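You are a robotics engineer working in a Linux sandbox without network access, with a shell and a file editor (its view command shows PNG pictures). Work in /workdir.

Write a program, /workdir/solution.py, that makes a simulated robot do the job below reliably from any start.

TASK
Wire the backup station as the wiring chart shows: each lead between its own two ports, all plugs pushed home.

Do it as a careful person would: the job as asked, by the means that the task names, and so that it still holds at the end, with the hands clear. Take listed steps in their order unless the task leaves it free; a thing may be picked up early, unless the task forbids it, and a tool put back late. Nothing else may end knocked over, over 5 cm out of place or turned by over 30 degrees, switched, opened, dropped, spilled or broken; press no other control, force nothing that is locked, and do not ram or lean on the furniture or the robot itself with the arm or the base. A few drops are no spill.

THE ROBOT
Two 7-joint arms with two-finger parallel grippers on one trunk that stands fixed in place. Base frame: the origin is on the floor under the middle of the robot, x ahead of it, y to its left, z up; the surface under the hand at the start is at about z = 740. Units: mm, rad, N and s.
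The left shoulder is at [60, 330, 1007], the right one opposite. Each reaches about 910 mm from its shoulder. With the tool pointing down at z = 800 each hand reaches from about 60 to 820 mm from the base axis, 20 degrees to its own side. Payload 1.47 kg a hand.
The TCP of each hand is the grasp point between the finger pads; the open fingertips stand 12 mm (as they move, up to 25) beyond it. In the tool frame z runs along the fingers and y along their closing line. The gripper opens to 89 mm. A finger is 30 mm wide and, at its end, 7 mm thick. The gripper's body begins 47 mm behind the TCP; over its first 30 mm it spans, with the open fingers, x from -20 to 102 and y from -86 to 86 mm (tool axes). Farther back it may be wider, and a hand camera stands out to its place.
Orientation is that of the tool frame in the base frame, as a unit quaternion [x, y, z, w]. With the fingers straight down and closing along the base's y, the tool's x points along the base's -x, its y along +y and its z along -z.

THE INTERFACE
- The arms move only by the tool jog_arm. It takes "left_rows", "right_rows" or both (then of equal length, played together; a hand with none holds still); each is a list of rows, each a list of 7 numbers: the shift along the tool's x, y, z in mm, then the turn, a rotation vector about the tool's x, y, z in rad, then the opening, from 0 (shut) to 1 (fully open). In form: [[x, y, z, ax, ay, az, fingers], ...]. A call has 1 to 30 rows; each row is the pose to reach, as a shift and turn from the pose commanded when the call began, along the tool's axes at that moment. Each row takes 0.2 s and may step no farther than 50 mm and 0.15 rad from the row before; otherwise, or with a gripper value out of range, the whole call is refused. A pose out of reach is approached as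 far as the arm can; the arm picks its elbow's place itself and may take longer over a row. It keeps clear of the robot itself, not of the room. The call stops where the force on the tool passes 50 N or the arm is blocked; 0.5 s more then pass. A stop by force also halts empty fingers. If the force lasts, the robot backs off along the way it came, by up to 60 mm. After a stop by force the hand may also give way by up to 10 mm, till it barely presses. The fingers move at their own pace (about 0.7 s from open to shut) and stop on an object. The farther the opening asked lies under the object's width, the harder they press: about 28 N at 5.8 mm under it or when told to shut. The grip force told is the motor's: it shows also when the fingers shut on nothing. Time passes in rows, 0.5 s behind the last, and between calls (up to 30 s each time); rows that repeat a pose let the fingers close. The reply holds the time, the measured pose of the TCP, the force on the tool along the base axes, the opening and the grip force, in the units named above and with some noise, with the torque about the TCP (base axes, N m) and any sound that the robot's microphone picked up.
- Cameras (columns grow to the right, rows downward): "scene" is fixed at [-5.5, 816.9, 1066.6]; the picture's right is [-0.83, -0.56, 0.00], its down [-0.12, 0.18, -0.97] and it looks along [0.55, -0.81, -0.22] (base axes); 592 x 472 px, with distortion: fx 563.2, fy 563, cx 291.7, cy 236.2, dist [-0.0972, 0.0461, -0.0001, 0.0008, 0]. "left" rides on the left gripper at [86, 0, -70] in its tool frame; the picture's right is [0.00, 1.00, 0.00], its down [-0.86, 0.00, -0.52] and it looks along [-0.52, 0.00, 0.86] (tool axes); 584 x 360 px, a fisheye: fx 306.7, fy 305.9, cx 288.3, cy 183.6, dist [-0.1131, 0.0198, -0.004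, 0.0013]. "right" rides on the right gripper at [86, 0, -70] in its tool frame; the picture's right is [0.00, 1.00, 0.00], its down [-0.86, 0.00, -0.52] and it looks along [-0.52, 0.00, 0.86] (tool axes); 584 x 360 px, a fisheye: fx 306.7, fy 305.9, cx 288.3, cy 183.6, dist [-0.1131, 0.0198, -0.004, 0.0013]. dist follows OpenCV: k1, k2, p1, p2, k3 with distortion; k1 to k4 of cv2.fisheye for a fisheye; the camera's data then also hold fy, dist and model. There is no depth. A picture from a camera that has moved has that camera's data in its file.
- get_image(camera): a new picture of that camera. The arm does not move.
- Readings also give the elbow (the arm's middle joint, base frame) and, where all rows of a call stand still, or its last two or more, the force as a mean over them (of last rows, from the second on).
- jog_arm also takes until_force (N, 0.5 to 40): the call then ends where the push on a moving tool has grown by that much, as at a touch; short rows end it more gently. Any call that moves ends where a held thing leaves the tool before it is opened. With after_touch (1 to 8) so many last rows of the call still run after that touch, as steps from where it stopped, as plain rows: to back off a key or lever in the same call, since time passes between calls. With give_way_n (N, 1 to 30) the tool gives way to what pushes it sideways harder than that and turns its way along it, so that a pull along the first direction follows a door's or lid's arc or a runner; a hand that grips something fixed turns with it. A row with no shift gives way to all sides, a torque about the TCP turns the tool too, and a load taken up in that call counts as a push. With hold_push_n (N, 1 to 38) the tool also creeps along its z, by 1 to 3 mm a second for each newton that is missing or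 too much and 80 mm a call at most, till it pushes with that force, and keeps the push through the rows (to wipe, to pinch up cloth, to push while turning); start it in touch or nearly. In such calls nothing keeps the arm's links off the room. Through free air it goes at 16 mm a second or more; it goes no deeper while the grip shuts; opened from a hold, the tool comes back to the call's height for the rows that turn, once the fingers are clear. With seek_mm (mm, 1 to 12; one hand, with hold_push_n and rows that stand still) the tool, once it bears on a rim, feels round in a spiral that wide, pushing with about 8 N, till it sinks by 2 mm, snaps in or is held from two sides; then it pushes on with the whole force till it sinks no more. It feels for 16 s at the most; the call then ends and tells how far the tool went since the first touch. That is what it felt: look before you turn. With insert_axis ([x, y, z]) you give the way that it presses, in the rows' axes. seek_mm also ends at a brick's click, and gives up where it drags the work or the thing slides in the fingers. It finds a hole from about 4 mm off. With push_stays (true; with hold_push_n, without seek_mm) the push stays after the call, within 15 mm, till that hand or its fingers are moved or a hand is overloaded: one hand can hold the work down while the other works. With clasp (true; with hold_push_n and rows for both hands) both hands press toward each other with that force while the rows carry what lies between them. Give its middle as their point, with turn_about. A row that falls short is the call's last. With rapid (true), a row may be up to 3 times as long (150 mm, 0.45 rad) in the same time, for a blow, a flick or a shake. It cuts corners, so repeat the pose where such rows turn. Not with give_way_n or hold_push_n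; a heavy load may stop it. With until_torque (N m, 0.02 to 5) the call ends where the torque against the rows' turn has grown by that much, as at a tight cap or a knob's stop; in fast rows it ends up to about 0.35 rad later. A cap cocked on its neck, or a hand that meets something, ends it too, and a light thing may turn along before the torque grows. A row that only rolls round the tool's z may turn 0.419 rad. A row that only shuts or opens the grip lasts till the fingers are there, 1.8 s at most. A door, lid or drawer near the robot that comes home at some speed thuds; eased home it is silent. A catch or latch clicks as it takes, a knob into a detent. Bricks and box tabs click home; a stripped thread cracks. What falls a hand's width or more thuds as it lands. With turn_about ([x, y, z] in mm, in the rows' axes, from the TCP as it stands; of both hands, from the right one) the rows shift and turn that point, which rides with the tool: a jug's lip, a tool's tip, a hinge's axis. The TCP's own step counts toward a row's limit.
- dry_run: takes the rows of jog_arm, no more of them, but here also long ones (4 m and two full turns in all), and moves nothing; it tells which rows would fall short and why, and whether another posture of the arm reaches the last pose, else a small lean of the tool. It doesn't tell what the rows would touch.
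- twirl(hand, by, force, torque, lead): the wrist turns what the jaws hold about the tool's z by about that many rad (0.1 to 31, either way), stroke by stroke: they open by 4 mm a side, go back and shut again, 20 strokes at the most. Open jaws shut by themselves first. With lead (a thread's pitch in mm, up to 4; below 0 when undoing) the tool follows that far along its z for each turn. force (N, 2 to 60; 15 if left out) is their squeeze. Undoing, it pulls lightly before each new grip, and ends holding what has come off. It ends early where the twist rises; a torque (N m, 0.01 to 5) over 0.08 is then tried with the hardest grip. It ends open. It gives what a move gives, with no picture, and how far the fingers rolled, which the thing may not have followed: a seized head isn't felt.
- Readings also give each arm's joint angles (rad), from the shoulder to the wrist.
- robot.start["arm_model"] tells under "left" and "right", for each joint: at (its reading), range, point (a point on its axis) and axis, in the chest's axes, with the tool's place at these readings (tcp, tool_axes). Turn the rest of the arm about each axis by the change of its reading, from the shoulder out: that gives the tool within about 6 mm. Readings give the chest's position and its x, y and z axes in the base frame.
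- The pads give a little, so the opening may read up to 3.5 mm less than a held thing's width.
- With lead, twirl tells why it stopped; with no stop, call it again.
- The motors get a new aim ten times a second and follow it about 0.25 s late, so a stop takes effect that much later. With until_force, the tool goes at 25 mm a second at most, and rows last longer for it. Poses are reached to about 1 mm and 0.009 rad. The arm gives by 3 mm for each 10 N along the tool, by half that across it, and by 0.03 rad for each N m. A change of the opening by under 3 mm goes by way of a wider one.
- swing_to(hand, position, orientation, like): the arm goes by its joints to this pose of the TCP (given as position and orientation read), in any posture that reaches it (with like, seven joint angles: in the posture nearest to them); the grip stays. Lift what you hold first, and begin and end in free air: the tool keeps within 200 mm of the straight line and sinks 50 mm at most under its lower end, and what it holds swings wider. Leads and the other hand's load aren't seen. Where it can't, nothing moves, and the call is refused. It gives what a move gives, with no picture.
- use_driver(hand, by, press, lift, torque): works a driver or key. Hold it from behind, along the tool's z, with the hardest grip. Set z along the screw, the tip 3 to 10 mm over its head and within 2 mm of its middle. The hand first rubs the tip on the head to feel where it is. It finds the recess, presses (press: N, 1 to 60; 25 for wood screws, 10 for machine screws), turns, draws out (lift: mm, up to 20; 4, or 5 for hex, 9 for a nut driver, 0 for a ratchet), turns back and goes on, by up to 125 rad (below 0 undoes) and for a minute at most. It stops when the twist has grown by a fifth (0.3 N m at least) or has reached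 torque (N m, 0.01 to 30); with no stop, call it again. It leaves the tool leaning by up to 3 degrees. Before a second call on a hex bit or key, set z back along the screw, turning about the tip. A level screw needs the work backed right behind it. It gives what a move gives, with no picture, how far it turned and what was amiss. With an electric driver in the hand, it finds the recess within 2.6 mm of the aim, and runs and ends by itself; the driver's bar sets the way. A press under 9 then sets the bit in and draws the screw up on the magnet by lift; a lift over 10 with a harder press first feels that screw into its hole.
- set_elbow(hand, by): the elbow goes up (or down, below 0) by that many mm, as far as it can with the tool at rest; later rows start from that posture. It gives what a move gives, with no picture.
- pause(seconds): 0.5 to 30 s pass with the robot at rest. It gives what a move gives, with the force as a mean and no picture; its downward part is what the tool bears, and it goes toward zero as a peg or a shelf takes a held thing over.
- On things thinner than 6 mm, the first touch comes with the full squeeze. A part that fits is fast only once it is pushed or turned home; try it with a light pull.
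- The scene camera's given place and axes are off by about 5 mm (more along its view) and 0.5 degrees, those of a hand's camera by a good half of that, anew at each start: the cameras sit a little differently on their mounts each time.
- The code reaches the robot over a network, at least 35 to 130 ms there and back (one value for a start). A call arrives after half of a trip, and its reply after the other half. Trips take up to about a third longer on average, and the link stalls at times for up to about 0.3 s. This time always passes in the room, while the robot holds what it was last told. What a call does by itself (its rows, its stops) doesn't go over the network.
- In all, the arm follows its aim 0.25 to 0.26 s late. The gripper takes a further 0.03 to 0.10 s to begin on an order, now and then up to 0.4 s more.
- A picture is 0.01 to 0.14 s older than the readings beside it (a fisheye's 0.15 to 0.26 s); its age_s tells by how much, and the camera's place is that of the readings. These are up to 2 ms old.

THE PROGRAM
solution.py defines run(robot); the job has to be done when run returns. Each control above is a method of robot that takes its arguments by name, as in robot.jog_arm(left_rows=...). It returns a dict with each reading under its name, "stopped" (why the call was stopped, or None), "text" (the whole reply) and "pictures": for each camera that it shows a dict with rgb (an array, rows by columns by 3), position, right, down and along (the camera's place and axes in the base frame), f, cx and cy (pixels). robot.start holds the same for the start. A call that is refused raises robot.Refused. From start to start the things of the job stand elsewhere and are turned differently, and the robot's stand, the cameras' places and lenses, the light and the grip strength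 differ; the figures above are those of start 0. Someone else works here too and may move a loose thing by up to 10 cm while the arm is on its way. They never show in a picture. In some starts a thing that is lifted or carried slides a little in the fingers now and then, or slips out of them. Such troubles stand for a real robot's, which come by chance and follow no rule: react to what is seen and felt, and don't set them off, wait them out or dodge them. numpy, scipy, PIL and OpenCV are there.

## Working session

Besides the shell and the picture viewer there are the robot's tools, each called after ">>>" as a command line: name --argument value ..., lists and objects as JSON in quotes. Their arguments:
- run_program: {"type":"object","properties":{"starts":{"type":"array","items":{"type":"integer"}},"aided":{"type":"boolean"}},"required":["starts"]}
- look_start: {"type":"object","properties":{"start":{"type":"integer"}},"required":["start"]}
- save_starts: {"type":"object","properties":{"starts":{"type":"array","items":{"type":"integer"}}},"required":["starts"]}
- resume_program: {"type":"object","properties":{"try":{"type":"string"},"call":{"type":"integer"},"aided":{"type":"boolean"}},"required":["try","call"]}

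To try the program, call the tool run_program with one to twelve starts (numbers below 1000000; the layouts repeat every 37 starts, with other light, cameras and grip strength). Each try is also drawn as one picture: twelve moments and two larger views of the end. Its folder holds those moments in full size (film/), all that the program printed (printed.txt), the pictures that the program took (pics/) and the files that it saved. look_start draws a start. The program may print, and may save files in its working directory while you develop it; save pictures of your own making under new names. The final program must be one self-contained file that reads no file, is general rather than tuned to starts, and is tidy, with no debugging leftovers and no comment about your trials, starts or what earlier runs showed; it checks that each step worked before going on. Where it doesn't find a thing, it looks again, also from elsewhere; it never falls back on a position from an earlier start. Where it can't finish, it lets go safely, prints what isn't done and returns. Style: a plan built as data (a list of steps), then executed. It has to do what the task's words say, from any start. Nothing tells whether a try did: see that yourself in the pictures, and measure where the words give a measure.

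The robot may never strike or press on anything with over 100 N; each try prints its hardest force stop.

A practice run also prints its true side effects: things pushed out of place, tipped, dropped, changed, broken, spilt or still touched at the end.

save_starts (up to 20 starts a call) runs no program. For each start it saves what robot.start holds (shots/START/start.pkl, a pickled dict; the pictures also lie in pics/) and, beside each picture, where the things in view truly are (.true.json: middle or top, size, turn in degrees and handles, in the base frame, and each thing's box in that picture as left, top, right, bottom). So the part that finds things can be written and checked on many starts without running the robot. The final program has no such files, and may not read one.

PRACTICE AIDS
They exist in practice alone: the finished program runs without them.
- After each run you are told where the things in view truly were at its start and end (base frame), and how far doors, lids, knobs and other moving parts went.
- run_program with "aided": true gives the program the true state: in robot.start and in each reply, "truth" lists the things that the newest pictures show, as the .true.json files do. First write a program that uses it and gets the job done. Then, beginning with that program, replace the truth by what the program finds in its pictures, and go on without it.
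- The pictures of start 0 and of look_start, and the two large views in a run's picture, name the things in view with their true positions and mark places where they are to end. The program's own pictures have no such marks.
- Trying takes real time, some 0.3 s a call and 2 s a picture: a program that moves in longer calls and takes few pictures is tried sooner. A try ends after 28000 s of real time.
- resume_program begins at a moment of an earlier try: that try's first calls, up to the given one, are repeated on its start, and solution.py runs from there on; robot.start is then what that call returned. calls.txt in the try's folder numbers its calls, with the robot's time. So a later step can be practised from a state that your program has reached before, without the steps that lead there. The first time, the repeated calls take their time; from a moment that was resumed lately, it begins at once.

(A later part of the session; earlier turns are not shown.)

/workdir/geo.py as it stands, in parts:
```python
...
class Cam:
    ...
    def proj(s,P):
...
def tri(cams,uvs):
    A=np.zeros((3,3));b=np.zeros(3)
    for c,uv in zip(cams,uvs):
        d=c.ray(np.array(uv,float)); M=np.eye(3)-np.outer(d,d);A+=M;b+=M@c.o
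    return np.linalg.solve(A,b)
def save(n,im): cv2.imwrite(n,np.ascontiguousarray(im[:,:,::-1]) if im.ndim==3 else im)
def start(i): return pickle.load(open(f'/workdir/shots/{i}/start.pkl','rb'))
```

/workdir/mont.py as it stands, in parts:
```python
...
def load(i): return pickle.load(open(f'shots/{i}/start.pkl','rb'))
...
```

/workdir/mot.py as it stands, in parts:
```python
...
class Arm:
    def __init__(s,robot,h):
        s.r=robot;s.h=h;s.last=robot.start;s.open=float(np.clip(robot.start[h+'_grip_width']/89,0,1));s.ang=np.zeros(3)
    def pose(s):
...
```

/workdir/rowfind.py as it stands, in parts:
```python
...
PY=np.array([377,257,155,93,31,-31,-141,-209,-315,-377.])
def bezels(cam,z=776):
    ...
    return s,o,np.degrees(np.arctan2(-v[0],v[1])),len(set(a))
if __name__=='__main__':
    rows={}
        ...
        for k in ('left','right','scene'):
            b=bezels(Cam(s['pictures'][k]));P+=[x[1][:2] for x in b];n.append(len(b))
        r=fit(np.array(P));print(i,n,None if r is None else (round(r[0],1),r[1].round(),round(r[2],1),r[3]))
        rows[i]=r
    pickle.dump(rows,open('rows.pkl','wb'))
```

View /workdir/v/a.png

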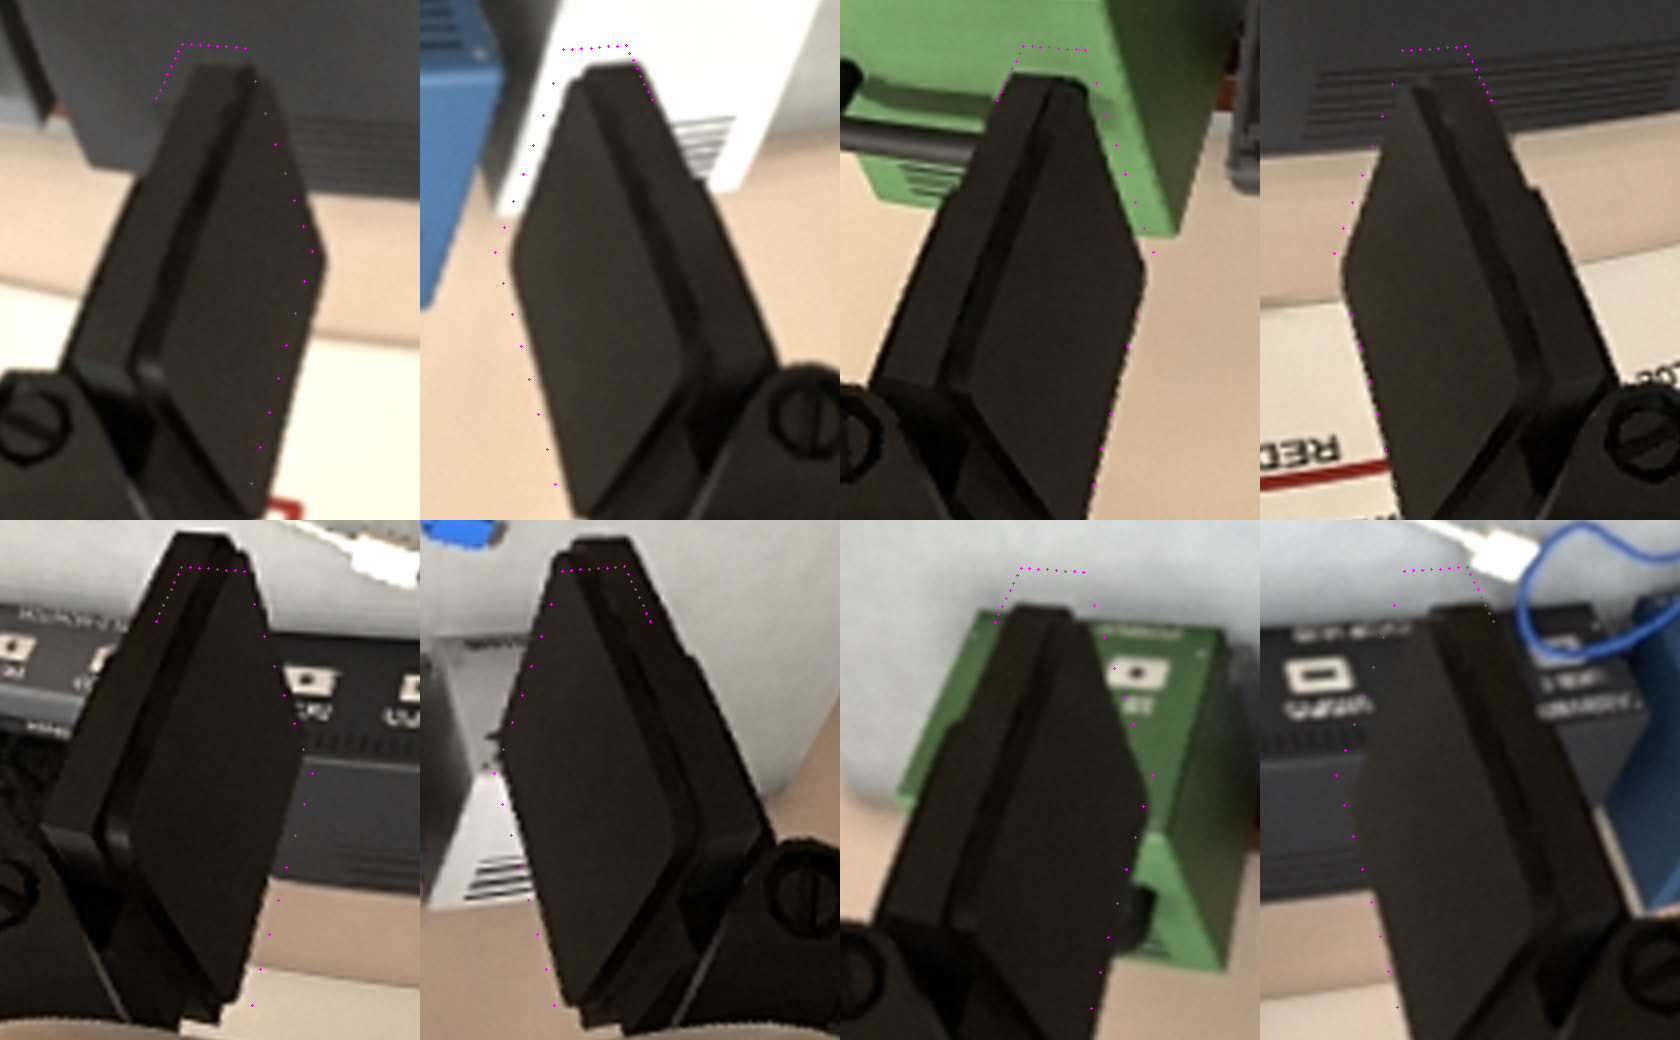

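```bash
cd /workdir; cat > fing.py <<'E'
from geo import *
from scipy.optimize import least_squares
from scipy.ndimage import map_coordinates
MOUNT=np.array([[0,1,0],[-0.8552,0,-0.5183],[-0.5183,0,0.8552]]);EYE=np.array([86,0,-70.])
def edges(w,g=(0,0,0,0)):
    h=w/2
    return [((15,h+2.5,12+g[0]),(15,h+6,12+g[0]),(0,0,1),6),((11,h,11+g[1]),(-12,h,11+g[1]),(0,-1,0),12),((-15+g[2],h,7),(-15+g[2],h,-24),(0,-1,0),14),((15,h+7+g[3],10),(15,h+7+g[3],-3),(0,1,0),10)]
def pts(w,g):
    P=[];N=[];E=[];T=[]
    for sg in(-1,1):
        for k,(a,b,n,m) in enumerate(edges(w,g)):
            P.append(np.linspace(a,b,m)*[1,sg,1]);N+=[np.array(n)*[1,sg,1]]*m;E+=[k]*m;T+=[(np.array(b)-a)*[1,sg,1]/20]*m
    return (np.vstack(P)-EYE)@MOUNT.T,np.array(N)@MOUNT.T,np.array(T)@MOUNT.T,np.array(E)
def fit(c,w,g):
    q,N,T,E=pts(w,g)
    pr=lambda q:c.proj(c.o+q@c.R)
    t=pr(q+T)-pr(q);n=np.c_[t[:,1],-t[:,0]];n/=np.linalg.norm(n,axis=1)[:,None];n*=np.sign(((pr(q+N)-pr(q))*n).sum(1))[:,None]
    im=cv2.GaussianBlur(c.rgb.max(2).astype(np.float32),(0,0),0.8)
    def samp(uv): return map_coordinates(im,[uv[...,1],uv[...,0]],order=1,mode='nearest')
    best=np.zeros(3)
    for step,k,d in((1,9,2.),(0.4,4,1.2),(0.15,4,1.)):
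        G=best+np.stack(np.meshgrid(*[np.arange(-k,k+1)*step]*3),-1).reshape(-1,3)
        uv=pr(q[None]-G[:,None]);a=samp(uv+n*d);b=samp(uv-n*d)
        sc=(np.sqrt(np.abs(a-b))*np.sign(a-b)).mean(1);best=G[sc.argmax()]
    uv=pr(q-best);o=np.arange(-3,3.01,0.1)
    pf=samp(uv[:,None]+n[:,None]*(o[:,None]+0.7))-samp(uv[:,None]+n[:,None]*(o[:,None]-0.7))
    r=o[pf.argmax(1)];ok=pf.max(1)>15
    return best,sc.max(),[np.median(r[ok&(E==k)]) if (ok&(E==k)).sum()>2 else np.nan for k in range(4)]
if __name__=='__main__':
    import sys
    g=[float(x) for x in sys.argv[1:]]
    B=[];Rs=[];S=[];out={}
    for i in range(40):
        s=start(i)
        for h in('left','right'):
            b,sc,r=fit(Cam(s['pictures'][h]),s[h+'_grip_width'],g);B.append(b);Rs.append(r);S.append(sc);out[i,h]=b
    B=np.array(B);print(B.mean(0),B.std(0),np.abs(B).max(0),np.nanmedian(Rs,0),np.nanstd(Rs,0),np.percentile(S,[0,10,50,100]))
    pickle.dump(out,open('cal.pkl','wb'))
E
python3 fing.py 0 0 0 0;python3 fing.py 0 0.5 0 0; python3 fing.py 0 -0.5 0.5 0
```

```text
[ 0.008125 -0.2725    1.22875 ] [1.9123847  1.9076802  3.17038814] [5.85 5.   9.25] [-1.2    0.8   -0.175  0.5  ] [0.82678991 0.40028531 0.16026224 0.40510608] [4.1322155  4.5243391  5.6684618  8.06587124]
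[ 0.016875 -0.406875  1.53    ] [1.91841314 1.90480878 3.1980326 ] [5.75 5.15 9.5 ] [-0.825  0.65  -0.1    0.45 ] [0.51051953 0.31789168 0.16556603 0.36852695] [4.25266933 4.61736655 5.8378284  8.31219673]
[ 0.003125 -0.30375   0.788125] [1.91581157 1.90152529 3.18153111] [5.75 5.   8.75] [-1.2    1.     0.1    0.825] [0.85865594 0.47104513 0.1764892  0.39620071] [4.06220007 4.47333093 5.53641772 7.75574541]
```

```bash
cd /workdir; python3 fing.py -0.7 1 0 0.3;python3 fing.py -0.5 1.2 0 0.2; python3 fing.py -0.3 1.4 0.3 0.3; cat > chk.py <<'E'
from rowfind import *
cal=pickle.load(open('cal.pkl','rb'))
for use in (0,1):
    res=[];ys=[]
    for i in range(40):
        s=start(i);r=[]
        for h in('left','right'):
            c=Cam(s['pictures'][h])
            if use: c.o=c.o+cal[i,h]@c.R
            T=json.load(open(f'shots/{i}/pics/000_{h}.true.json'))['things']
            b=bezels(c)
            if len(b)<5 or i%37==12: continue
            P=np.array([x[1][:2] for x in b])
            o=pickle.load(open('rows.pkl','rb'))[i][1]
            Q=o+np.c_[PY*0,PY];D=np.linalg.norm(Q[:,None]-P[None],axis=2);a,k=np.nonzero(D<14)
            near=np.abs(P[k,1]-c.o[1])<200
            if near.sum()<2: continue
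            x=np.median(P[k[near],0]);y=np.median(P[k[near],1]-PY[a[near]])
            r.append((x,y))
            res.append((x-50*round(x/50),y-50*round(y/50)))
        if len(r)==2: ys.append(np.subtract(*r))
    print(np.median(res,0),np.std(res,0),'L-R',np.mean(ys,0),np.std(ys,0))
E
python3 chk.py
```

```text
[ 0.03125  -0.358125  1.394375] [1.92224438 1.88504714 3.20351363] [5.85 5.   9.5 ] [ 0.05  -0.05  -0.15  -0.125] [0.41091149 0.21520663 0.15727663 0.36119972] [4.11920643 4.84303355 6.07715297 8.70221233]
[ 0.0325   -0.411875  1.6075  ] [1.91468176 1.89918146 3.2133812 ] [5.85 5.15 9.8 ] [-5.00000000e-02  2.66453526e-15 -1.00000000e-01  2.66453526e-15] [0.35710233 0.22972155 0.17583617 0.36431442] [4.15860224 4.79870939 6.07549238 8.67147827]
[ 0.04     -0.610625  1.6125  ] [1.91762223 1.88209813 3.22608993] [5.85 5.25 9.95] [ 5.00000000e-02 -1.00000000e-01  2.66453526e-15  2.66453526e-15] [0.43554967 0.21559716 0.14251645 0.35400333] [4.11092663 4.78265929 6.06795239 8.64994621]
[-3.33278319 -1.64069969] [3.59179841 2.95945009] L-R [-0.64116774 -2.72898397] [5.96212054 3.47568131]
[-4.06879398 -1.6128587 ] [1.79316154 1.66882174] L-R [-0.55735061 -1.552772  ] [2.34396545 1.88532981]
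```

```bash
cd /workdir; cat > boxes.py <<'E'
from geo import *
rows=pickle.load(open('rows.pkl','rb'));cal=pickle.load(open('cal.pkl','rb'))
B=[(0,100,322,432,92),(0,110,224,290,132),(0,100,-64,188,82),(0,90,-246,-104,70),(20,60,-246,-104,152),(0,105,-408,-284,120),(45,60,-396,-296,150),(100,125,-470,470,35),(-290,150,-700,700,0)]
ims=[]
for i,k in [(29,'scene'),(14,'scene'),(6,'scene'),(11,'left')]:
    s=start(i);c=Cam(s['pictures'][k]);o=np.r_[rows[i][1],740.]
    if k!='scene': c.o=c.o+cal[i,k]@c.R
    im=cv2.resize(np.clip(c.rgb*1.4,0,255).astype(np.uint8),None,fx=1.5,fy=1.5,interpolation=cv2.INTER_CUBIC)
    im=np.vstack([im,np.zeros((708-im.shape[0],im.shape[1],3),np.uint8)]);im=np.hstack([im,np.zeros((708,888-im.shape[1],3),np.uint8)])
    for n0,n1,t0,t1,h in B:
        C=[(n0,t0,h),(n1,t0,h),(n1,t1,h),(n0,t1,h)]
        for a in range(4):
            uv=(c.proj(o+np.linspace(C[a],C[(a+1)%4],20))+0.5)*1.5
            cv2.polylines(im,[uv.astype(np.int32)],False,(255,0,255),1)
    ims.append(im)
save('v/a.png',np.vstack([np.hstack(ims[:2]),np.hstack(ims[2:])]))
s0=start(0);s7=start(7)
a=Cam(s0['pictures']['scene']);b=Cam(s7['pictures']['scene']);a.o-=np.r_[rows[0][1],740];b.o-=np.r_[rows[7][1],740]
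f=lambda x,y,x0,y0:(x/4-0.5+x0,y/4-0.5+y0)
for p,q in [((73,103),(841,154)),((119,806),(938,787)),((703,659),(1543,575)),((154,440),(951,458)),((651,395),(1480,342))]:
    print(tri([a,b],[f(*p,90,50),f(q[0]-800,q[1],60,55)]))
E
python3 boxes.py
```

```text
[165.43776791 256.51919242 383.05487637]
[161.27138422 258.2188815  109.48902944]
[ 168.85832693 -141.05947931  106.68288119]
[163.29306772 227.72725328 252.99760148]
[165.49853751 -94.70867699 251.48534137]
```

View /workdir/v/a.png

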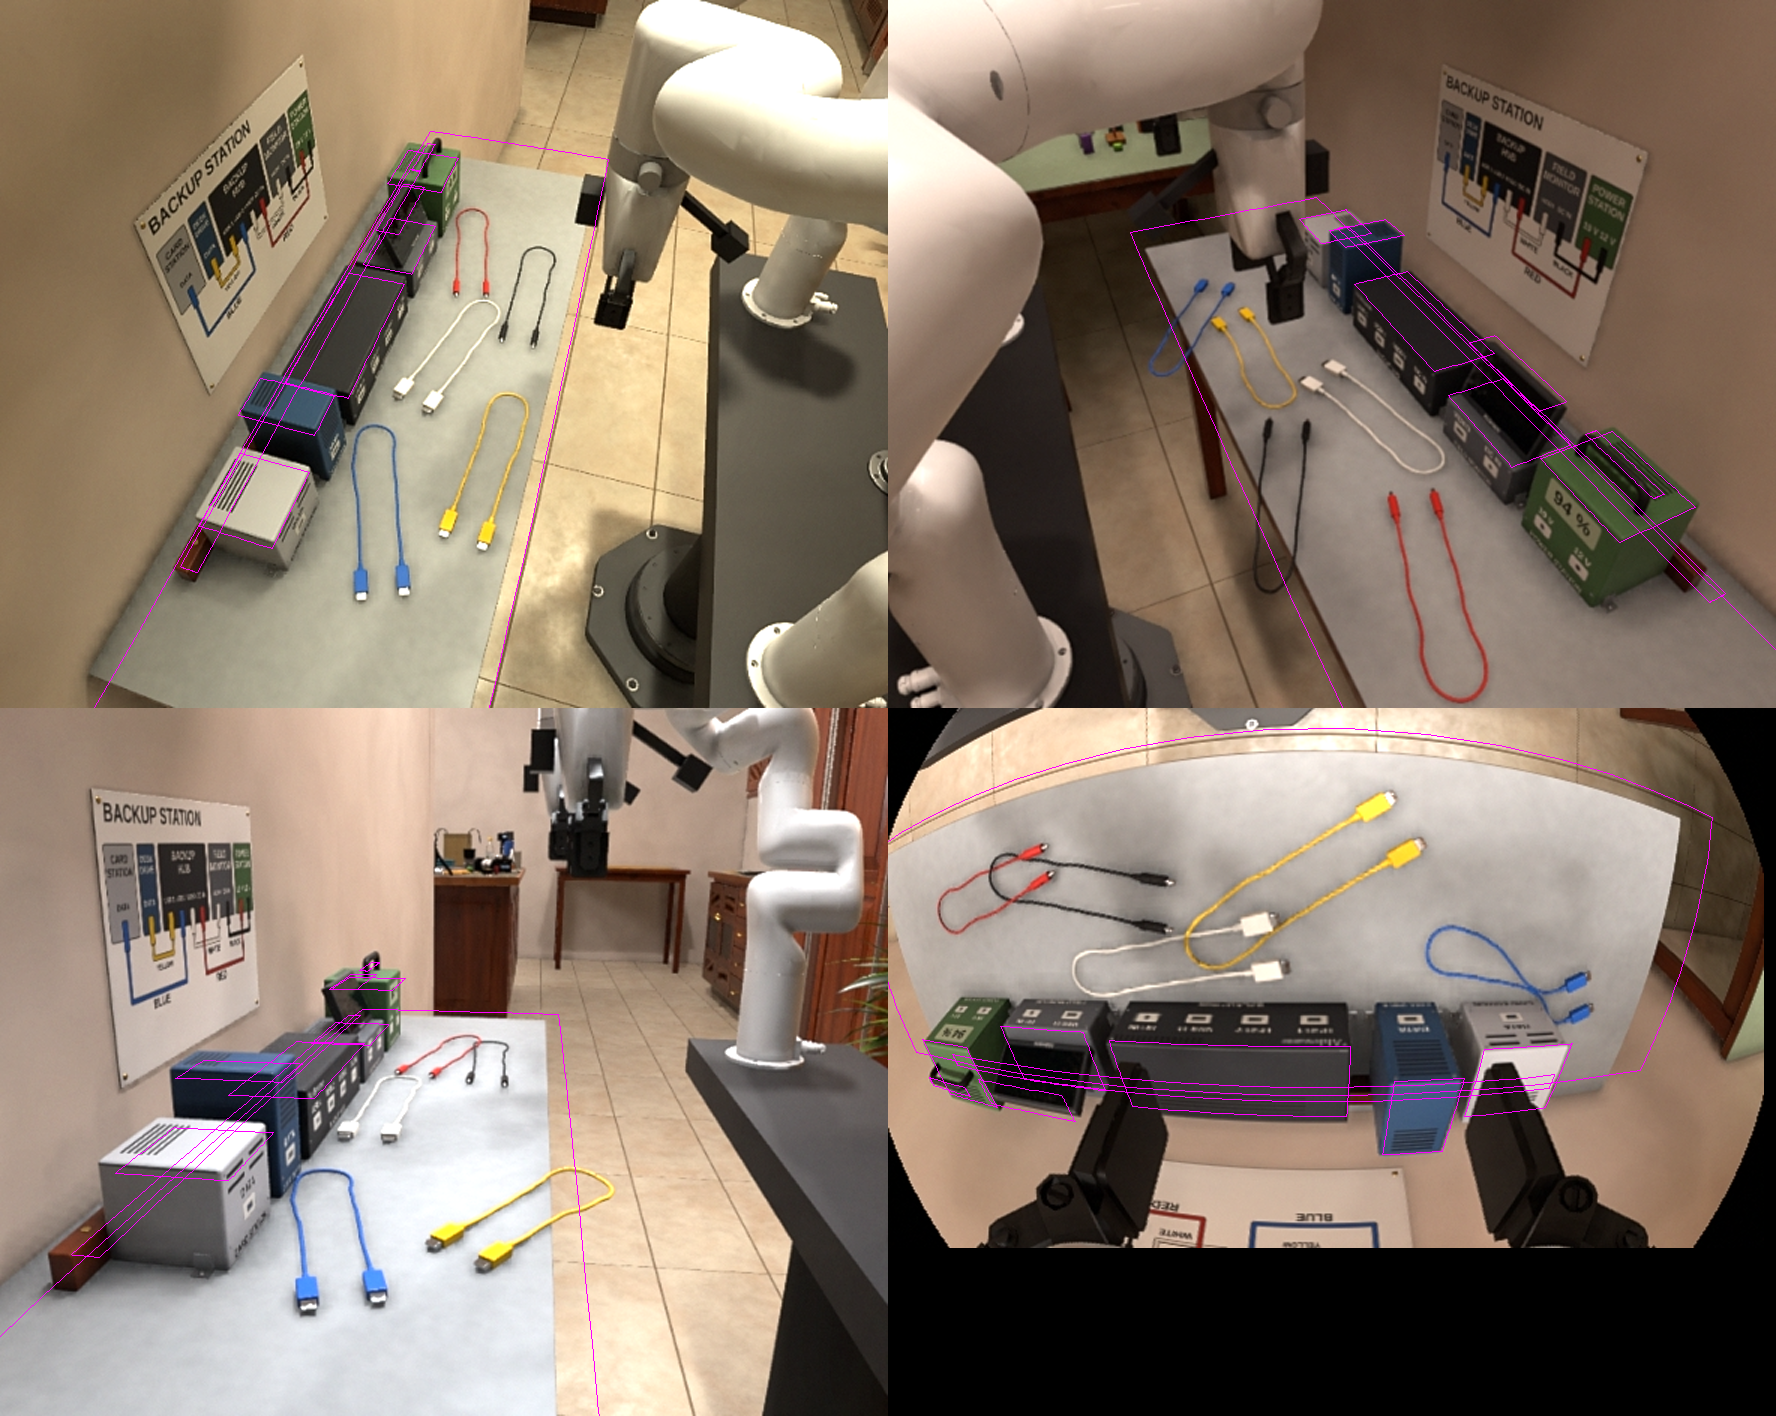

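```bash
mkdir -p /workdir/src; cd /workdir; cat > src/a_model.py <<'E'
"""Wires the backup station as its chart shows.

All work is done in the station's frame: x runs into the devices from the plane of their ports, y along the row
to the left, z up from the table. Lengths are in mm, angles in degrees unless a name says otherwise.
"""
import itertools
import re
from collections import namedtuple

import cv2
import numpy as np
from scipy.ndimage import map_coordinates
from scipy.spatial.transform import Rotation

# ---------------------------------------------------------------- the station and its leads

Kind = namedtuple('Kind', 'width height length tip tip_width tip_height round')
USB = Kind(17, 11, 30, 8, 12, 4.6, False)
VIDEO = Kind(21, 11, 30, 8, 14, 4.6, False)
DC = Kind(12, 12, 32, 7.5, 5.5, 5.5, True)
SLEEVE = 11  # length of the sleeve between a plug's body and its cable
LEADS = {'red': DC, 'black': DC, 'white': VIDEO, 'yellow': USB, 'blue': USB}

Port = namedtuple('Port', 'name y kind')
PORTS = [
    Port('card station DATA', 376, USB), Port('desk drive DATA', 257, USB),
    Port('hub USB 1', 154, USB), Port('hub USB 2', 92, USB),
    Port('hub VIDEO', 30, VIDEO), Port('hub DC IN', -32, DC),
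    Port('monitor VIDEO', -141, VIDEO), Port('monitor DC IN', -210, DC),
    Port('power station 19 V', -315, DC), Port('power station 12 V', -377, DC),
]
PORT_HEIGHT = 36

# Boxes as (x from, x to, y from, y to, height): devices, screen, handle, back rail.
FIXTURES = [
    (0, 114, 321, 433, 93), (0, 114, 223, 291, 133), (0, 114, -65, 189, 83), (0, 114, -247, -103, 71),
    (25, 70, -247, -103, 153), (0, 114, -409, -283, 121), (40, 62, -397, -295, 151), (110, 137, -468, 468, 36),
]
WALL_X = 165
TABLE = (-260, 160, -635, 635)
TABLE_Z = 740  # about; the first touch tells it better

# ---------------------------------------------------------------- the hand

FULL_OPENING = 89
EYE = np.array([86., 0, -70])
EYE_AXES = np.array([[0, 1, 0], [-0.8552, 0, -0.5183], [-0.5183, 0, 0.8552]])
FINGERS_DOWN = np.diag([-1., 1, -1])
UP = np.array([0, 0, 1.])


def heading(yaw):
    return np.array([np.cos(np.radians(yaw)), np.sin(np.radians(yaw)), 0])


def wrap(angle):
    return (angle + 180) % 360 - 180


def corners(*spans):
    return np.array(list(itertools.product(*spans)), float)


def finger_length(opening):
    """How far the fingertips stand beyond the TCP."""
    return float(np.interp(opening, [0, 20, 40, 60, 75, 89], [24.6, 24.8, 23.8, 20.8, 17, 12]))


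def finger_boxes(opening):
    """Corners of the pads, fingers and knuckles in the tool's frame."""
    half, end = opening / 2, finger_length(opening)
    parts = [(7.5, end, end - 18), (14, end - 16, end - 48), (26, end - 42, end - 62), (42, end - 60, end - 85)]
    return [corners((-15, 15), (side * half, side * (half + thick)), (z0, z1))
            for side in (-1, 1) for thick, z0, z1 in parts]
E
cat > src/b_vision.py <<'E'


# ---------------------------------------------------------------- pictures

class Frame:
    """The station's frame as it stands in the robot's base frame."""

    def __init__(self, origin=(0, 0, TABLE_Z), yaw=0.):
        self.origin, self.yaw = np.array(origin, float), yaw
        self.axes = Rotation.from_euler('z', yaw, degrees=True).as_matrix()

    def point(self, base_point):
        return (np.asarray(base_point, float) - self.origin) @ self.axes

    def to_base(self, point):
        return self.origin + self.axes @ point


class Picture:
    """A camera's picture with its lens and place in a frame."""

    def __init__(self, data, frame, mount_shift=(0, 0, 0), opening=FULL_OPENING):
        self.rgb, self.opening = data['rgb'], opening
        left, _, right = np.linalg.svd([data['right'], data['down'], data['along']])
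        self.axes = left @ right @ frame.axes
        self.tool_axes = self.axes.T @ EYE_AXES
        self.tcp = frame.point(data['position']) - self.tool_axes @ EYE
        self.eye = frame.point(data['position']) + np.asarray(mount_shift) @ self.axes
        self.focus = np.array([data['f'], data.get('fy', data['f'])])
        self.centre = np.array([data['cx'], data['cy']])
        self.dist = np.array(data['dist'], float)
        self.fisheye = data['model'] == 'fisheye'

    def _bend(self, angle):
        return np.polyval([*self.dist[3::-1], 1], angle * angle)

    def pixels(self, points):
        """Where points appear in a hand camera's picture."""
        seen = (points - self.eye) @ self.axes.T
        off_axis = np.hypot(seen[..., 0], seen[..., 1]) + 1e-9
        angle = np.arctan2(off_axis, seen[..., 2])
        return self.centre + self.focus * seen[..., :2] * (angle * self._bend(angle) / off_axis)[..., None]

    def ray(self, pixel):
        flat = (np.asarray(pixel, float) - self.centre) / self.focus
        if not self.fisheye:
            flat = cv2.undistortPoints(flat.reshape(1, 1, 2), np.eye(3), self.dist).ravel()
            return np.append(flat, 1) @ self.axes
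        angle = radius = np.linalg.norm(flat) + 1e-9
        for _ in range(15):
            angle = radius / self._bend(angle)
        return np.append(flat * np.sin(angle) / radius, np.cos(angle)) @ self.axes

    def onto_plane(self, points, z):
        """Where points appear to lie on a level plane, as seen from the camera."""
        sight = points - self.eye
        return self.eye[:2] + sight[:, :2] * ((z - self.eye[2]) / np.minimum(sight[:, 2], -5))[:, None]

    def sample(self, points):
        """The colours at a grid of points, and which of the points the picture covers."""
        at = self.pixels(points).astype(np.float32)
        rows, columns = self.rgb.shape[:2]
        covered = ((at > 1) & (at < [columns - 2, rows - 2])).all(-1)
        covered &= np.linalg.norm((at - self.centre) / self.focus, axis=-1) < 0.92
        return cv2.remap(self.rgb.astype(np.float32), at[..., 0], at[..., 1], cv2.INTER_LINEAR), covered


def find_mount_shift(picture):
    """How far a hand camera sits off its nominal place, from the outline of the open fingers."""
    half = picture.opening / 2
    outline = [((15, half + 2.5, 11.4), (15, half + 6, 11.4), (0, 0, 1), 6),
               ((11, half, 12.1), (-12, half, 12.1), (0, -1, 0), 12),
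               ((-15, half, 7), (-15, half, -24), (0, -1, 0), 14),
               ((15, half + 7.2, 10), (15, half + 7.2, -3), (0, 1, 0), 10)]
    points, normals = [], []
    for side, (first, last, outward, count) in itertools.product((-1, 1), outline):
        to_frame = picture.tool_axes * [1, side, 1]
        edge = picture.tcp + np.linspace(first, last, count) @ to_frame.T
        at = picture.pixels(edge)
        normal = (at[-1] - at[0])[::-1] * [1, -1] / np.linalg.norm(at[-1] - at[0])
        normal *= np.sign(normal @ (picture.pixels(edge[0] + to_frame @ outward) - at[0]))
        points.append(edge)
        normals += [normal] * count
    points, normals = np.vstack(points), np.array(normals)
    bright = cv2.GaussianBlur(picture.rgb.max(2).astype(np.float32), (0, 0), 0.8)
    best = np.zeros(3)
    for step, reach, gap in ((1, 11, 2), (0.4, 4, 1.2), (0.15, 4, 1)):
        shifts = best + corners(*[np.arange(-reach, reach + 1) * step] * 3)
        at = picture.pixels(points - (shifts @ picture.axes)[:, None])
        outer, inner = (map_coordinates(bright, (at + s * normals).T[::-1], order=1, mode='nearest')
                        for s in (gap, -gap))
        best = shifts[(np.sign(outer - inner) * np.sqrt(abs(outer - inner))).mean(0).argmax()]
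    return best


def find_bezels(picture):
    """Places of the light plates with a dark hole in their middle, taken to be at the ports' height."""
    grey = cv2.resize(picture.rgb.min(2), None, fx=2, fy=2, interpolation=cv2.INTER_CUBIC)
    found = []
    for level in (30, 40, 52, 65, 80, 100, 120, 145, 170):
        outlines, tree = cv2.findContours((grey > level).astype(np.uint8), cv2.RETR_CCOMP, cv2.CHAIN_APPROX_NONE)
        for index, outline in enumerate(outlines):
            parent = tree[0][index][3]
            if parent < 0 or len(outline) < 8:
                continue
            hole, plate = cv2.moments(outline), cv2.moments(outlines[parent])
            if hole['m00'] < 5 or not 0.03 < hole['m00'] / plate['m00'] < 0.35:
                continue
            hole_at, plate_at = (np.array([m['m10'], m['m01']]) / m['m00'] for m in (hole, plate))
            if (np.linalg.norm(hole_at - plate_at) > 0.15 * np.sqrt(plate['m00'])
                    or plate['m00'] < 0.85 * cv2.contourArea(cv2.convexHull(outlines[parent]))):
                continue
            ray = picture.ray(plate_at / 2 - 0.25)
            if ray[2] > -0.1:
                continue
            sight = ray * (PORT_HEIGHT - picture.eye[2]) / ray[2]
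            place = (picture.eye + sight)[:2]
            area = plate['m00'] / 4 * (sight @ sight) / picture.focus.prod()
            if 100 < area < 700 and all(np.linalg.norm(place - other) > 8 for other in found):
                found.append(place)
    return found


def fit_row(places):
    """Fits the row of ports to bezel places: its middle, its yaw, and how many of the ports were seen."""
    places = np.array(places).reshape(-1, 2)
    offsets = np.array([port.y for port in PORTS])
    spans = offsets[:, None] - offsets
    best_score, best_gaps = 0, None
    for first, second in itertools.permutations(places, 2):
        span = np.linalg.norm(first - second)
        if span < 90 or first[1] < second[1]:
            continue
        for index in np.nonzero(abs(spans - span) < 8)[0]:
            row = first + (offsets - offsets[index])[:, None] * (first - second) / span
            gaps = np.linalg.norm(row[:, None] - places, axis=2)
            score = np.maximum(0, 1 - (gaps.min(1) / 12) ** 2).sum()
            if score > best_score:
                best_score, best_gaps = score, gaps
    if best_gaps is None:
        return None, None, 0
    ports, seen = np.nonzero(best_gaps < 12)
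    along = np.polyfit(offsets[ports], places[seen], 1)[0]
    along /= np.linalg.norm(along)
    middle = np.median(places[seen] - offsets[ports, None] * along, axis=0)
    return middle, np.degrees(np.arctan2(-along[0], along[1])), len(set(ports))


def ramp(value, low, high):
    return np.clip((value - low) / (high - low), 0, 1)


def colour_maps(relative):
    """How much each pixel looks like each lead, from its colour relative to a neutral background."""
    red, green, blue = np.moveaxis(relative, -1, 0)
    most, least = relative.max(-1), relative.min(-1)
    scale = np.maximum(most, 0.45)
    neutral = 1 - ramp((most - least) / scale, 0.25, 0.45)
    return {
        'blue': ramp((blue - red) / scale, 0.2, 0.55),
        'yellow': ramp((np.minimum(red, green) - blue) / scale, 0.17, 0.5),
        'red': ramp((red - np.maximum(green, blue)) / scale, 0.25, 0.6),
        'white': ramp(least, 1.08, 1.32) * neutral,
        'black': (1 - ramp(most, 0.38, 0.66)) * neutral,
    }


def plug_parts(kind, on_edge=False):
    """Corner points of a plug's body and of its sleeve; x runs to its tip from the middle of the body."""
    width, height = (kind.height, kind.width) if on_edge else (kind.width, kind.height)
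    turn = np.radians(np.arange(22.5, 360, 45))
    ring = np.c_[np.cos(turn), np.sin(turn)]
    section = ring * width * 0.53 if kind.round else corners((-width / 2, width / 2), (-height / 2, height / 2))
    rear = -kind.length / 2
    body = np.array([(x, *point) for x in (rear, -rear) for point in section])
    sleeve = np.array([(x, *point) for x, radius in ((rear, 3.8), (rear - SLEEVE - 5, 2.4)) for point in ring * radius])
    return body, sleeve


class Plug(namedtuple('Plug', 'colour at yaw on_edge score')):
    """A loose plug: the middle of its body, and the way its tip points."""

    @property
    def kind(self):
        return LEADS[self.colour]

    @property
    def axes(self):
        return np.column_stack([heading(self.yaw), heading(self.yaw + 90), UP])

    @property
    def width(self):
        return self.kind.height if self.on_edge else self.kind.width

    @property
    def height(self):
        return self.kind.width if self.on_edge else self.kind.height


class TopView:
    """The table as seen from above, made from one hand picture; rows run along x and columns along y."""

    PLANE = 6

    def __init__(self, picture, window=TABLE, step=1.):
        self.picture, self.step = picture, step
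        self.corner = np.array([window[0], window[2]], float)
        x, y = np.meshgrid(np.arange(window[0], window[1], step), np.arange(window[2], window[3], step),
                           indexing='ij')
        self.rgb, covered = picture.sample(np.dstack([x, y, np.full_like(x, self.PLANE)]))
        hidden = np.zeros(x.shape, np.uint8)
        for x0, x1, y0, y1, height in FIXTURES:
            self.draw(hidden, corners((x0, x1), (y0, y1), (0, height)))
        for box in finger_boxes(picture.opening):
            self.draw(hidden, picture.tcp + box @ picture.tool_axes.T)
        near = np.hypot(x - picture.eye[0], y - picture.eye[1]) < 1.7 * picture.eye[2]
        on_table = (x > TABLE[0]) & (x < TABLE[1]) & (y > TABLE[2]) & (y < TABLE[3])
        self.valid = covered & near & on_table & (cv2.dilate(hidden, self.disc(3)) == 0)
        maps = colour_maps(self.rgb / self._table_colour())
        self.maps = {colour: (value * self.valid).astype(np.float32) for colour, value in maps.items()}

    def disc(self, radius):
        size = 2 * int(round(radius / self.step)) + 1
        return cv2.getStructuringElement(cv2.MORPH_ELLIPSE, (size, size))

    def draw(self, image, points, corner=None):
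        """Fills the outline that a convex solid has in this view."""
        cells = (self.picture.onto_plane(points, self.PLANE) - (self.corner if corner is None else corner)) / self.step
        cv2.fillConvexPoly(image, cv2.convexHull(np.round(cells[:, ::-1] * 8).astype(np.int32)), 1, shift=3)

    def _table_colour(self):
        """The colour of the bare table at each place, with its light and shade."""
        stride = int(round(4 / self.step))
        small, valid = self.rgb[::stride, ::stride], self.valid[::stride, ::stride]
        if not valid.any():
            return np.ones(3)
        relative = small / np.median(small[valid], axis=0)
        bare = (valid & (relative.min(-1) > 0.75 * relative.max(-1))).astype(np.float32)[..., None]
        filler = (cv2.GaussianBlur(small * bare, (0, 0), 4) + 1e-3 * np.median(small[valid], axis=0)) / (
            cv2.GaussianBlur(bare, (0, 0), 4)[..., None] + 1e-3)
        smooth = cv2.medianBlur(np.where(bare > 0, small, filler).astype(np.uint8), 13)
        smooth = cv2.GaussianBlur(smooth.astype(np.float32), (0, 0), 0.7)
        rows, columns = np.indices(self.valid.shape, np.float32) / stride
        return np.maximum(cv2.remap(smooth, columns, rows, cv2.INTER_LINEAR, borderMode=cv2.BORDER_REPLICATE), 8)

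    def others(self, colour):
        return np.max([value for name, value in self.maps.items() if name != colour], axis=0)

    def patch(self, image, at, reach):
        """A square cut-out round a place, zero beyond the view, and the place of its first cell."""
        cells = int(round(reach / self.step))
        first = np.round((at[:2] - self.corner) / self.step) - cells
        cut = cv2.warpAffine(image, np.array([[1, 0, -first[1]], [0, 1, -first[0]]]), (2 * cells + 1,) * 2)
        return cut, self.corner + first * self.step

    def _match(self, evidence, plug, slack):
        """The best place within some slack for a plug of a given yaw, by its outline."""
        cut, corner = self.patch(evidence, plug.at, 42 + slack)
        margin = int(round(slack / self.step))
        shape = np.subtract(cut.shape, 2 * margin)
        body, sleeve = np.zeros((2, *shape), np.uint8)
        for image, points in zip((body, sleeve), plug_parts(plug.kind, plug.on_edge)):
            self.draw(image, plug.at + points @ plug.axes.T, corner + margin * self.step)
        inside = body | sleeve
        rim = cv2.dilate(body, self.disc(5)) & ~inside & 1
        core = cv2.erode(body, self.disc(3))
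        template = (inside - 0.6 * core + 0.5 * (sleeve > body) - rim).astype(np.float32)
        scores = cv2.matchTemplate(cut, template, cv2.TM_CCORR) / abs(template).sum()
        best = np.unravel_index(scores.argmax(), scores.shape)
        shift = np.append(np.subtract(best, margin) * self.step, 0)
        return plug._replace(at=plug.at + shift, score=float(scores[best]))

    def plugs(self, colour):
        """The loose plugs of one colour, the clearest first."""
        own, kind = self.maps[colour], LEADS[colour]
        evidence = (own - (1 - own) * (1 - 0.8 * self.others(colour)) * self.valid).astype(np.float32)
        mass = cv2.GaussianBlur(own, (0, 0), 4.5 / self.step)
        peaks = np.argwhere((mass == cv2.dilate(mass, self.disc(8))) & (mass > 0.5))
        seeds, found = [], []
        for cell in sorted(peaks, key=lambda cell: -mass[tuple(cell)]):
            seed = self.corner + cell * self.step
            if len(seeds) == 6 or any(np.linalg.norm(seed - other) < 9 for other in seeds):
                continue
            seeds.append(seed)
            tries = []
            for on_edge in (False,) if kind.round else (False, True):
                plug = Plug(colour, np.append(seed, (kind.width if on_edge else kind.height) / 2), 0, on_edge, 0)
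                for span, stride, slack in ((180, 15, 12), (12, 4, 4), (3, 1, 2)):
                    plug = max((self._match(evidence, plug._replace(yaw=wrap(plug.yaw + turn)), slack)
                                for turn in np.arange(-span, span + 1, stride)), key=lambda p: p.score)
                tries.append(plug._replace(score=plug.score - 0.04 * on_edge))
            found.append(max(tries, key=lambda p: p.score))
        kept = []
        for plug in sorted(found, key=lambda p: -p.score):
            if plug.score > 0.3 and all(np.linalg.norm(plug.at - other.at) > 12 for other in kept):
                kept.append(plug)
        return kept
E
cat src/a_model.py src/b_vision.py > core.py
cat > ev.py <<'E'
import core as C, numpy as np, json, pickle, time, sys
from geo import start, save
def true_plugs(things,F):
    out=[]
    for t in things:
        if 'plug' not in t['name']: continue
        col=t['name'].split()[0];c=F.point(t['centre']);yaw=t['yaw']+90-F.yaw
        lead=[x for x in things if x['name']==col+' lead']
        if lead:
            e=np.array([F.point(x) for x in lead[0]['corners']]);d=np.linalg.norm(e-c,axis=1);e=e[np.abs(d-22.5).argmin()]
            if (c-e)@C.heading(yaw)<0: yaw+=180
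        out.append((col,c+C.heading(yaw)*1.7,C.wrap(yaw),t))
    return out
def paint(v):
    out=v.rgb*0+60*v.valid[...,None]
    for k,c in dict(blue=(40,90,255),yellow=(255,230,0),red=(255,30,30),white=(255,255,255),black=(0,255,120)).items():
        out=out+v.maps[k][...,None]*(np.array(c)-out)
    return out.astype(np.uint8)
if __name__=='__main__':
    E=[];ims=[]
    for i in range(40):
        s=start(i);F=C.Frame();sh={h:C.find_mount_shift(C.Picture(s['pictures'][h],F,opening=s[h+'_grip_width'])) for h in('left','right')}
        P=sum([C.find_bezels(C.Picture(s['pictures'][h],F,sh.get(h,(0,0,0)))) for h in('left','right','scene')],[])
        o,yaw,n=C.fit_row(P);F=C.Frame((*o,740),yaw)
        for h in('left','right'):
            t0=time.time();pic=C.Picture(s['pictures'][h],F,sh[h]);v=C.TopView(pic)
            T=true_plugs(json.load(open(f'shots/{i}/pics/000_{h}.true.json'))['things'],F)
            if h=='left' and i in(11,16,19,26): ims.append(np.hstack([v.rgb.astype(np.uint8)[:300,250:1150],paint(v)[:300,250:1150]]))
            for col in C.LEADS:
                got=v.plugs(col);used=set()
                for c,p,y,t in T:
                    if c!=col: continue
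                    k=[j for j,g in enumerate(got) if np.linalg.norm((g.at-p)[:2])<15];used|=set(k)
                    cell=np.round(p[:2]-v.corner).astype(int)
                    if not v.valid[max(0,cell[0]-15):cell[0]+15,cell[1]-25:cell[1]+25].all() or np.linalg.norm((p-pic.eye)[:2])>1.0*pic.eye[2]: continue
                    if not k: print(i,h,col,'MISS',p.round());continue
                    g=got[k[0]];d=g.at-p;E.append((list(C.LEADS).index(col),d@C.heading(y),d@C.heading(y+90),C.wrap(g.yaw-y),g.score))
                    if abs(E[-1][3])>10 or g.on_edge or g.score<0.45: print(i,h,col,np.round(E[-1][1:],2),g.on_edge)
                for j,g in enumerate(got):
                    if j not in used and g.score>0.42: print(i,h,col,'FALSE',g.at.round(),round(g.score,2))
    print('time',time.time()-t0)
    E=np.array(E)
    for k,col in enumerate(C.LEADS):
        e=E[E[:,0]==k];print(col,len(e),np.median(e[:,1:],0).round(2),(np.percentile(np.abs(e[:,1:4]),90,axis=0)).round(2),np.percentile(e[:,4],[0,10]).round(2))
    save('v/a.png',np.vstack(ims))
E
time python3 ev.py
```

```text
0 left yellow [-1.6   1.12  0.23  0.73] True
0 left blue [-2.65  1.86  2.23  0.67] True
0 left blue [-1.45  1.72 -0.77  0.69] True
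0 right white [-5.61  1.58  1.23  0.55] True
0 right white [-3.92  3.26 -1.77  0.6 ] True
0 right blue FALSE [-138.  374.    6.] 0.5
1 left white [-1.51  1.32 -1.87  0.65] True
1 left white [-1.39  1.32 -4.87  0.58] True
1 left blue [-3.54  0.89  1.13  0.69] True
1 left blue [-4.49  1.82  1.13  0.7 ] True
1 right white [-0.57  2.37 -1.87  0.59] True
2 right white [-2.48  3.08  1.07  0.58] True
2 right white [-3.37  3.39  0.07  0.62] True
3 left yellow [-2.96  2.97  0.01  0.74] True
3 left blue [-3.86  2.73 -1.99  0.71] True
3 left blue [-2.89  3.02 -0.99  0.68] True
3 right black MISS [-172.  -24.    6.]
3 right black FALSE [-181.  -38.    6.] 0.6
4 left white [-1.32  1.97 -3.08  0.71] True
4 left white [-0.42  1.76 -5.08  0.66] True
4 left blue [-2.66  0.61 -0.08  0.7 ] True
4 right white [  4.75  -7.53 -10.08   0.53] False
5 left white [-1.78  2.31  0.16  0.62] True
5 left white [-2.94  2.83 -1.84  0.53] True
5 left blue [-5.17  4.84  0.16  0.67] True
5 left blue [-5.1   5.84 -0.84  0.65] True
6 left white [-0.28  1.92  1.2   0.49] True
7 left white [  3.12  -4.23 -13.58   0.48] False
7 left yellow [-0.37  2.74 -0.58  0.68] True
8 left white [-2.56 -0.02 -0.94  0.59] True
8 left yellow [-4.71  0.66 -0.94  0.68] True
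8 left blue [-6.54 -0.64  0.06  0.67] True
8 left blue [-5.65  0.5   0.06  0.66] True
9 left white [-2.68  0.67 -3.5   0.65] True
9 left white [ 1.74  1.65 -4.5   0.55] True
9 left yellow [-3.22 -0.57 -0.5   0.7 ] True
9 left blue [-4.    0.04 -0.5   0.69] True
9 right white [-0.45  0.71 -4.5   0.56] True
9 right white [  5.44  -4.54 -10.5    0.5 ] False
10 left white [-1.44  3.88 -2.85  0.58] True
10 left white [-2.34  4.09 -1.85  0.64] True
10 right white [-4.51  3.52 -4.85  0.52] True
10 right yellow FALSE [-41. 329.   6.] 0.54
11 left white [0.36 1.95 1.37 0.63] True
11 left white [-1.37  2.35 -1.63  0.67] True
11 right red MISS [-199. -161.    6.]
11 right red FALSE [-197. -179.    6.] 0.59
11 right white [-0.62  2.15 -4.63  0.58] True
12 left black MISS [-233.  -74.    6.]
12 left black MISS [-180.  -87.    6.]
12 left white [-0.97  3.3  -0.74  0.64] True
13 left black [11.89  3.61  4.44  0.45] False
13 left yellow [-0.89  2.9  -1.56  0.63] True
13 left yellow [-0.5   3.9   1.44  0.6 ] True
13 left blue [-1.09  4.08 -2.56  0.55] True
14 left white [ 3.04  1.91 -3.7   0.62] True
14 left white [ 1.9   3.63 -0.7   0.55] True
14 left yellow [-0.98  3.72 -0.7   0.7 ] True
14 left yellow [-0.7   3.72 -0.7   0.72] True
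14 right white [-4.    5.12  3.3   0.43] False
15 left white [ 1.53  1.17 -3.11  0.68] True
16 left black FALSE [-131. -149.    6.] 0.56
16 left black FALSE [-146. -152.    6.] 0.43
16 left white [-3.46  2.49 -3.71  0.71] True
16 left white FALSE [-38. 621.   6.] 0.43
16 right black FALSE [-139. -153.    6.] 0.61
16 right black FALSE [-110. -141.    6.] 0.51
17 left white [-4.34  0.62 -2.89  0.57] True
17 left white [3.86 3.51 0.11 0.48] True
17 left yellow [-4.88  2.58 -0.89  0.73] True
17 left yellow [-4.77  2.58 -1.89  0.72] True
17 left blue [-7.49  2.46  1.11  0.7 ] True
17 right white [0.33 2.41 4.11 0.45] False
17 right white [  1.67  -4.18 -10.89   0.46] False
18 left white [-0.47  0.11 -4.01  0.61] True
18 left yellow [-5.28  2.34 -0.01  0.76] True
18 left blue [-8.18  2.8  -0.01  0.68] True
18 left blue [-6.95  4.67 -1.01  0.65] True
19 left white [ -1.6   -5.76 -10.91   0.5 ] False
19 left yellow [-5.49  1.68 -3.91  0.65] True
19 left blue [-5.52  3.2  -2.91  0.68] True
19 right red MISS [ -99. -171.    6.]
19 right red FALSE [ -94. -192.    6.] 0.56
20 left black MISS [-188.  -41.    6.]
20 left black FALSE [-183.  -59.    6.] 0.52
20 left white [ 1.3   3.82 -2.02  0.51] True
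20 right blue FALSE [-52. 471.   8.] 0.52
21 left yellow [-4.12  0.16 -1.06  0.72] True
21 left yellow [-2.92  0.8  -2.06  0.7 ] True
21 right white [-4.8   1.81 -1.06  0.54] True
21 right white [-6.09  2.49 -3.06  0.58] True
21 right blue FALSE [-53. 473.   6.] 0.49
22 left white [-3.45  0.35 -0.48  0.7 ] True
22 left white [-3.92  0.35 -2.48  0.6 ] True
22 left yellow [-4.04  0.2   0.52  0.7 ] True
22 left blue [-2.58 -0.13  0.52  0.69] True
22 left blue [-5.23  0.29  0.52  0.69] True
23 left white [-4.97  0.3  -7.03  0.58] True
23 left white [-6.31 -5.39 -9.03  0.4 ] False
23 left yellow [-5.44  0.12  0.97  0.73] True
23 right white [-6.54  1.89 -0.03  0.6 ] True
23 right white [-4.35  1.55 -1.03  0.56] True
24 left white [-0.53  1.81 -1.08  0.34] False
24 left yellow [-0.67  3.35 -0.08  0.69] True
24 left yellow [-1.65  3.78 -1.08  0.7 ] True
24 right white [-4.71  2.41  6.92  0.42] False
25 left white [-2.23  4.58 -0.04  0.56] True
26 left black MISS [-104.   -6.    6.]
26 left white [-4.85  3.55 -4.11  0.69] True
26 left blue [-3.59  5.43 -0.11  0.73] True
26 right black MISS [-104.   -6.    6.]
26 right black FALSE [-111.  -24.    6.] 0.57
26 right black FALSE [  34. -268.    6.] 0.45
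26 right white [-3.85  3.44 -3.11  0.67] True
27 left white [ 2.77  2.5  -1.32  0.54] True
27 left white [3.84 4.27 1.68 0.5 ] True
27 left yellow [-1.71  3.14  0.68  0.73] True
27 left yellow [-1.12  4.23  0.68  0.73] True
27 left blue [-1.84  4.39  1.68  0.71] True
27 left blue [-2.37  5.36 -1.32  0.67] True
27 right white [-3.12  3.68 -3.32  0.5 ] True
27 right white [  3.64  -1.81 -11.32   0.48] False
27 right blue FALSE [-133.  382.    6.] 0.55
27 right blue FALSE [-83. 368.   6.] 0.53
28 left white [-0.13 -0.21 -0.71  0.6 ] True
28 left white [-0.76  0.21 -2.71  0.55] True
28 left yellow [-0.65  0.58 -0.71  0.69] True
28 left yellow [-2.44  1.43 -0.71  0.65] True
28 right yellow FALSE [-205.  284.    6.] 0.5
29 left yellow [-0.91  0.37 -0.34  0.69] True
29 left yellow [-3.28  1.28 -0.34  0.7 ] True
30 left white [ 0.06  2.6  -4.68  0.62] True
30 left white [-1.35  3.62 -3.68  0.64] True
30 left yellow [-3.69  3.71 -1.68  0.71] True
31 left red FALSE [ -74. -179.    6.] 0.43
31 left white [ 3.5   0.37 -6.32  0.47] True
31 right black MISS [-223.  -27.    6.]
31 right black FALSE [-232.  -47.    6.] 0.57
32 left white [-2.89 -0.16 -3.11  0.35] True
32 left white [-3.57  0.66 -3.11  0.59] True
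32 left blue [-5.37  3.55 -3.11  0.72] True
33 left white [-1.13  4.04 -4.01  0.64] True
33 left white [ 0.37  5.68 -1.01  0.54] True
33 left blue [-4.47  3.24 -0.01  0.67] True
33 left blue [-6.2   3.34  1.99  0.69] True
33 right white [-3.88  1.71 -6.01  0.55] True
34 left blue [-2.2   3.95 -1.79  0.67] True
34 right yellow FALSE [-207.  360.    6.] 0.44
35 left red FALSE [ -86. -199.    6.] 0.51
35 left black FALSE [-135.  622.    6.] 0.43
35 left white [ -9.5    2.49 142.87   0.31] False
35 left white [-6.1100e+00  1.1000e-01  1.3187e+02  3.3000e-01] False
35 left yellow [-3.49  0.55  0.87  0.61] True
35 left yellow [-2.52  1.46 -0.13  0.62] True
35 left blue [-3.02  0.65 -0.13  0.64] True
35 left blue [-4.33  1.4  -1.13  0.62] True
35 right white [ 1.26 -0.54 -4.13  0.44] True
35 right white [  2.05 -10.55  92.87   0.34] False
36 left white [-0.96 -0.3  -8.88  0.47] True
36 left yellow [-3.13  3.5   1.12  0.73] True
36 left yellow [-3.02  3.51  0.12  0.73] True
37 left white [ 2.36  1.11 -2.22  0.63] True
37 left blue [-0.92  0.93 -0.22  0.69] True
37 right red MISS [-127. -144.    6.]
37 right red MISS [ -73. -152.    6.]
37 right red FALSE [-128. -165.    6.] 0.55
37 right red FALSE [ -74. -173.    6.] 0.55
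37 right white [-4.44  1.98 -3.22  0.62] True
37 right white [-4.39  2.95 -5.22  0.59] True
38 left white [-1.31  1.39 -2.88  0.61] True
38 left white FALSE [-54. 627.   6.] 0.42
38 left blue [-5.4   1.77  1.12  0.66] True
38 right white [-4.25  0.23 -1.88  0.6 ] True
39 left yellow [-0.68  1.76 -1.13  0.77] True
time 1.7789146900177002
red 116 [ 2.47  0.93 -0.24  0.6 ] [6.28 3.8  3.26] [0.48 0.52]
black 145 [ 2.66  0.78 -0.04  0.59] [8.02 3.65 3.76] [0.45 0.52]
white 131 [-1.54  1.67 -1.85  0.56] [4.8  5.01 9.03] [0.31 0.47]
yellow 87 [-1.6   0.72 -0.79  0.72] [4.11 3.41 3.11] [0.55 0.64]
blue 63 [-2.89  1.46 -0.22  0.68] [5.63 4.4  3.53] [0.52 0.61]
real	4m27.039s
user	4m12.290s
sys	0m7.602s
```

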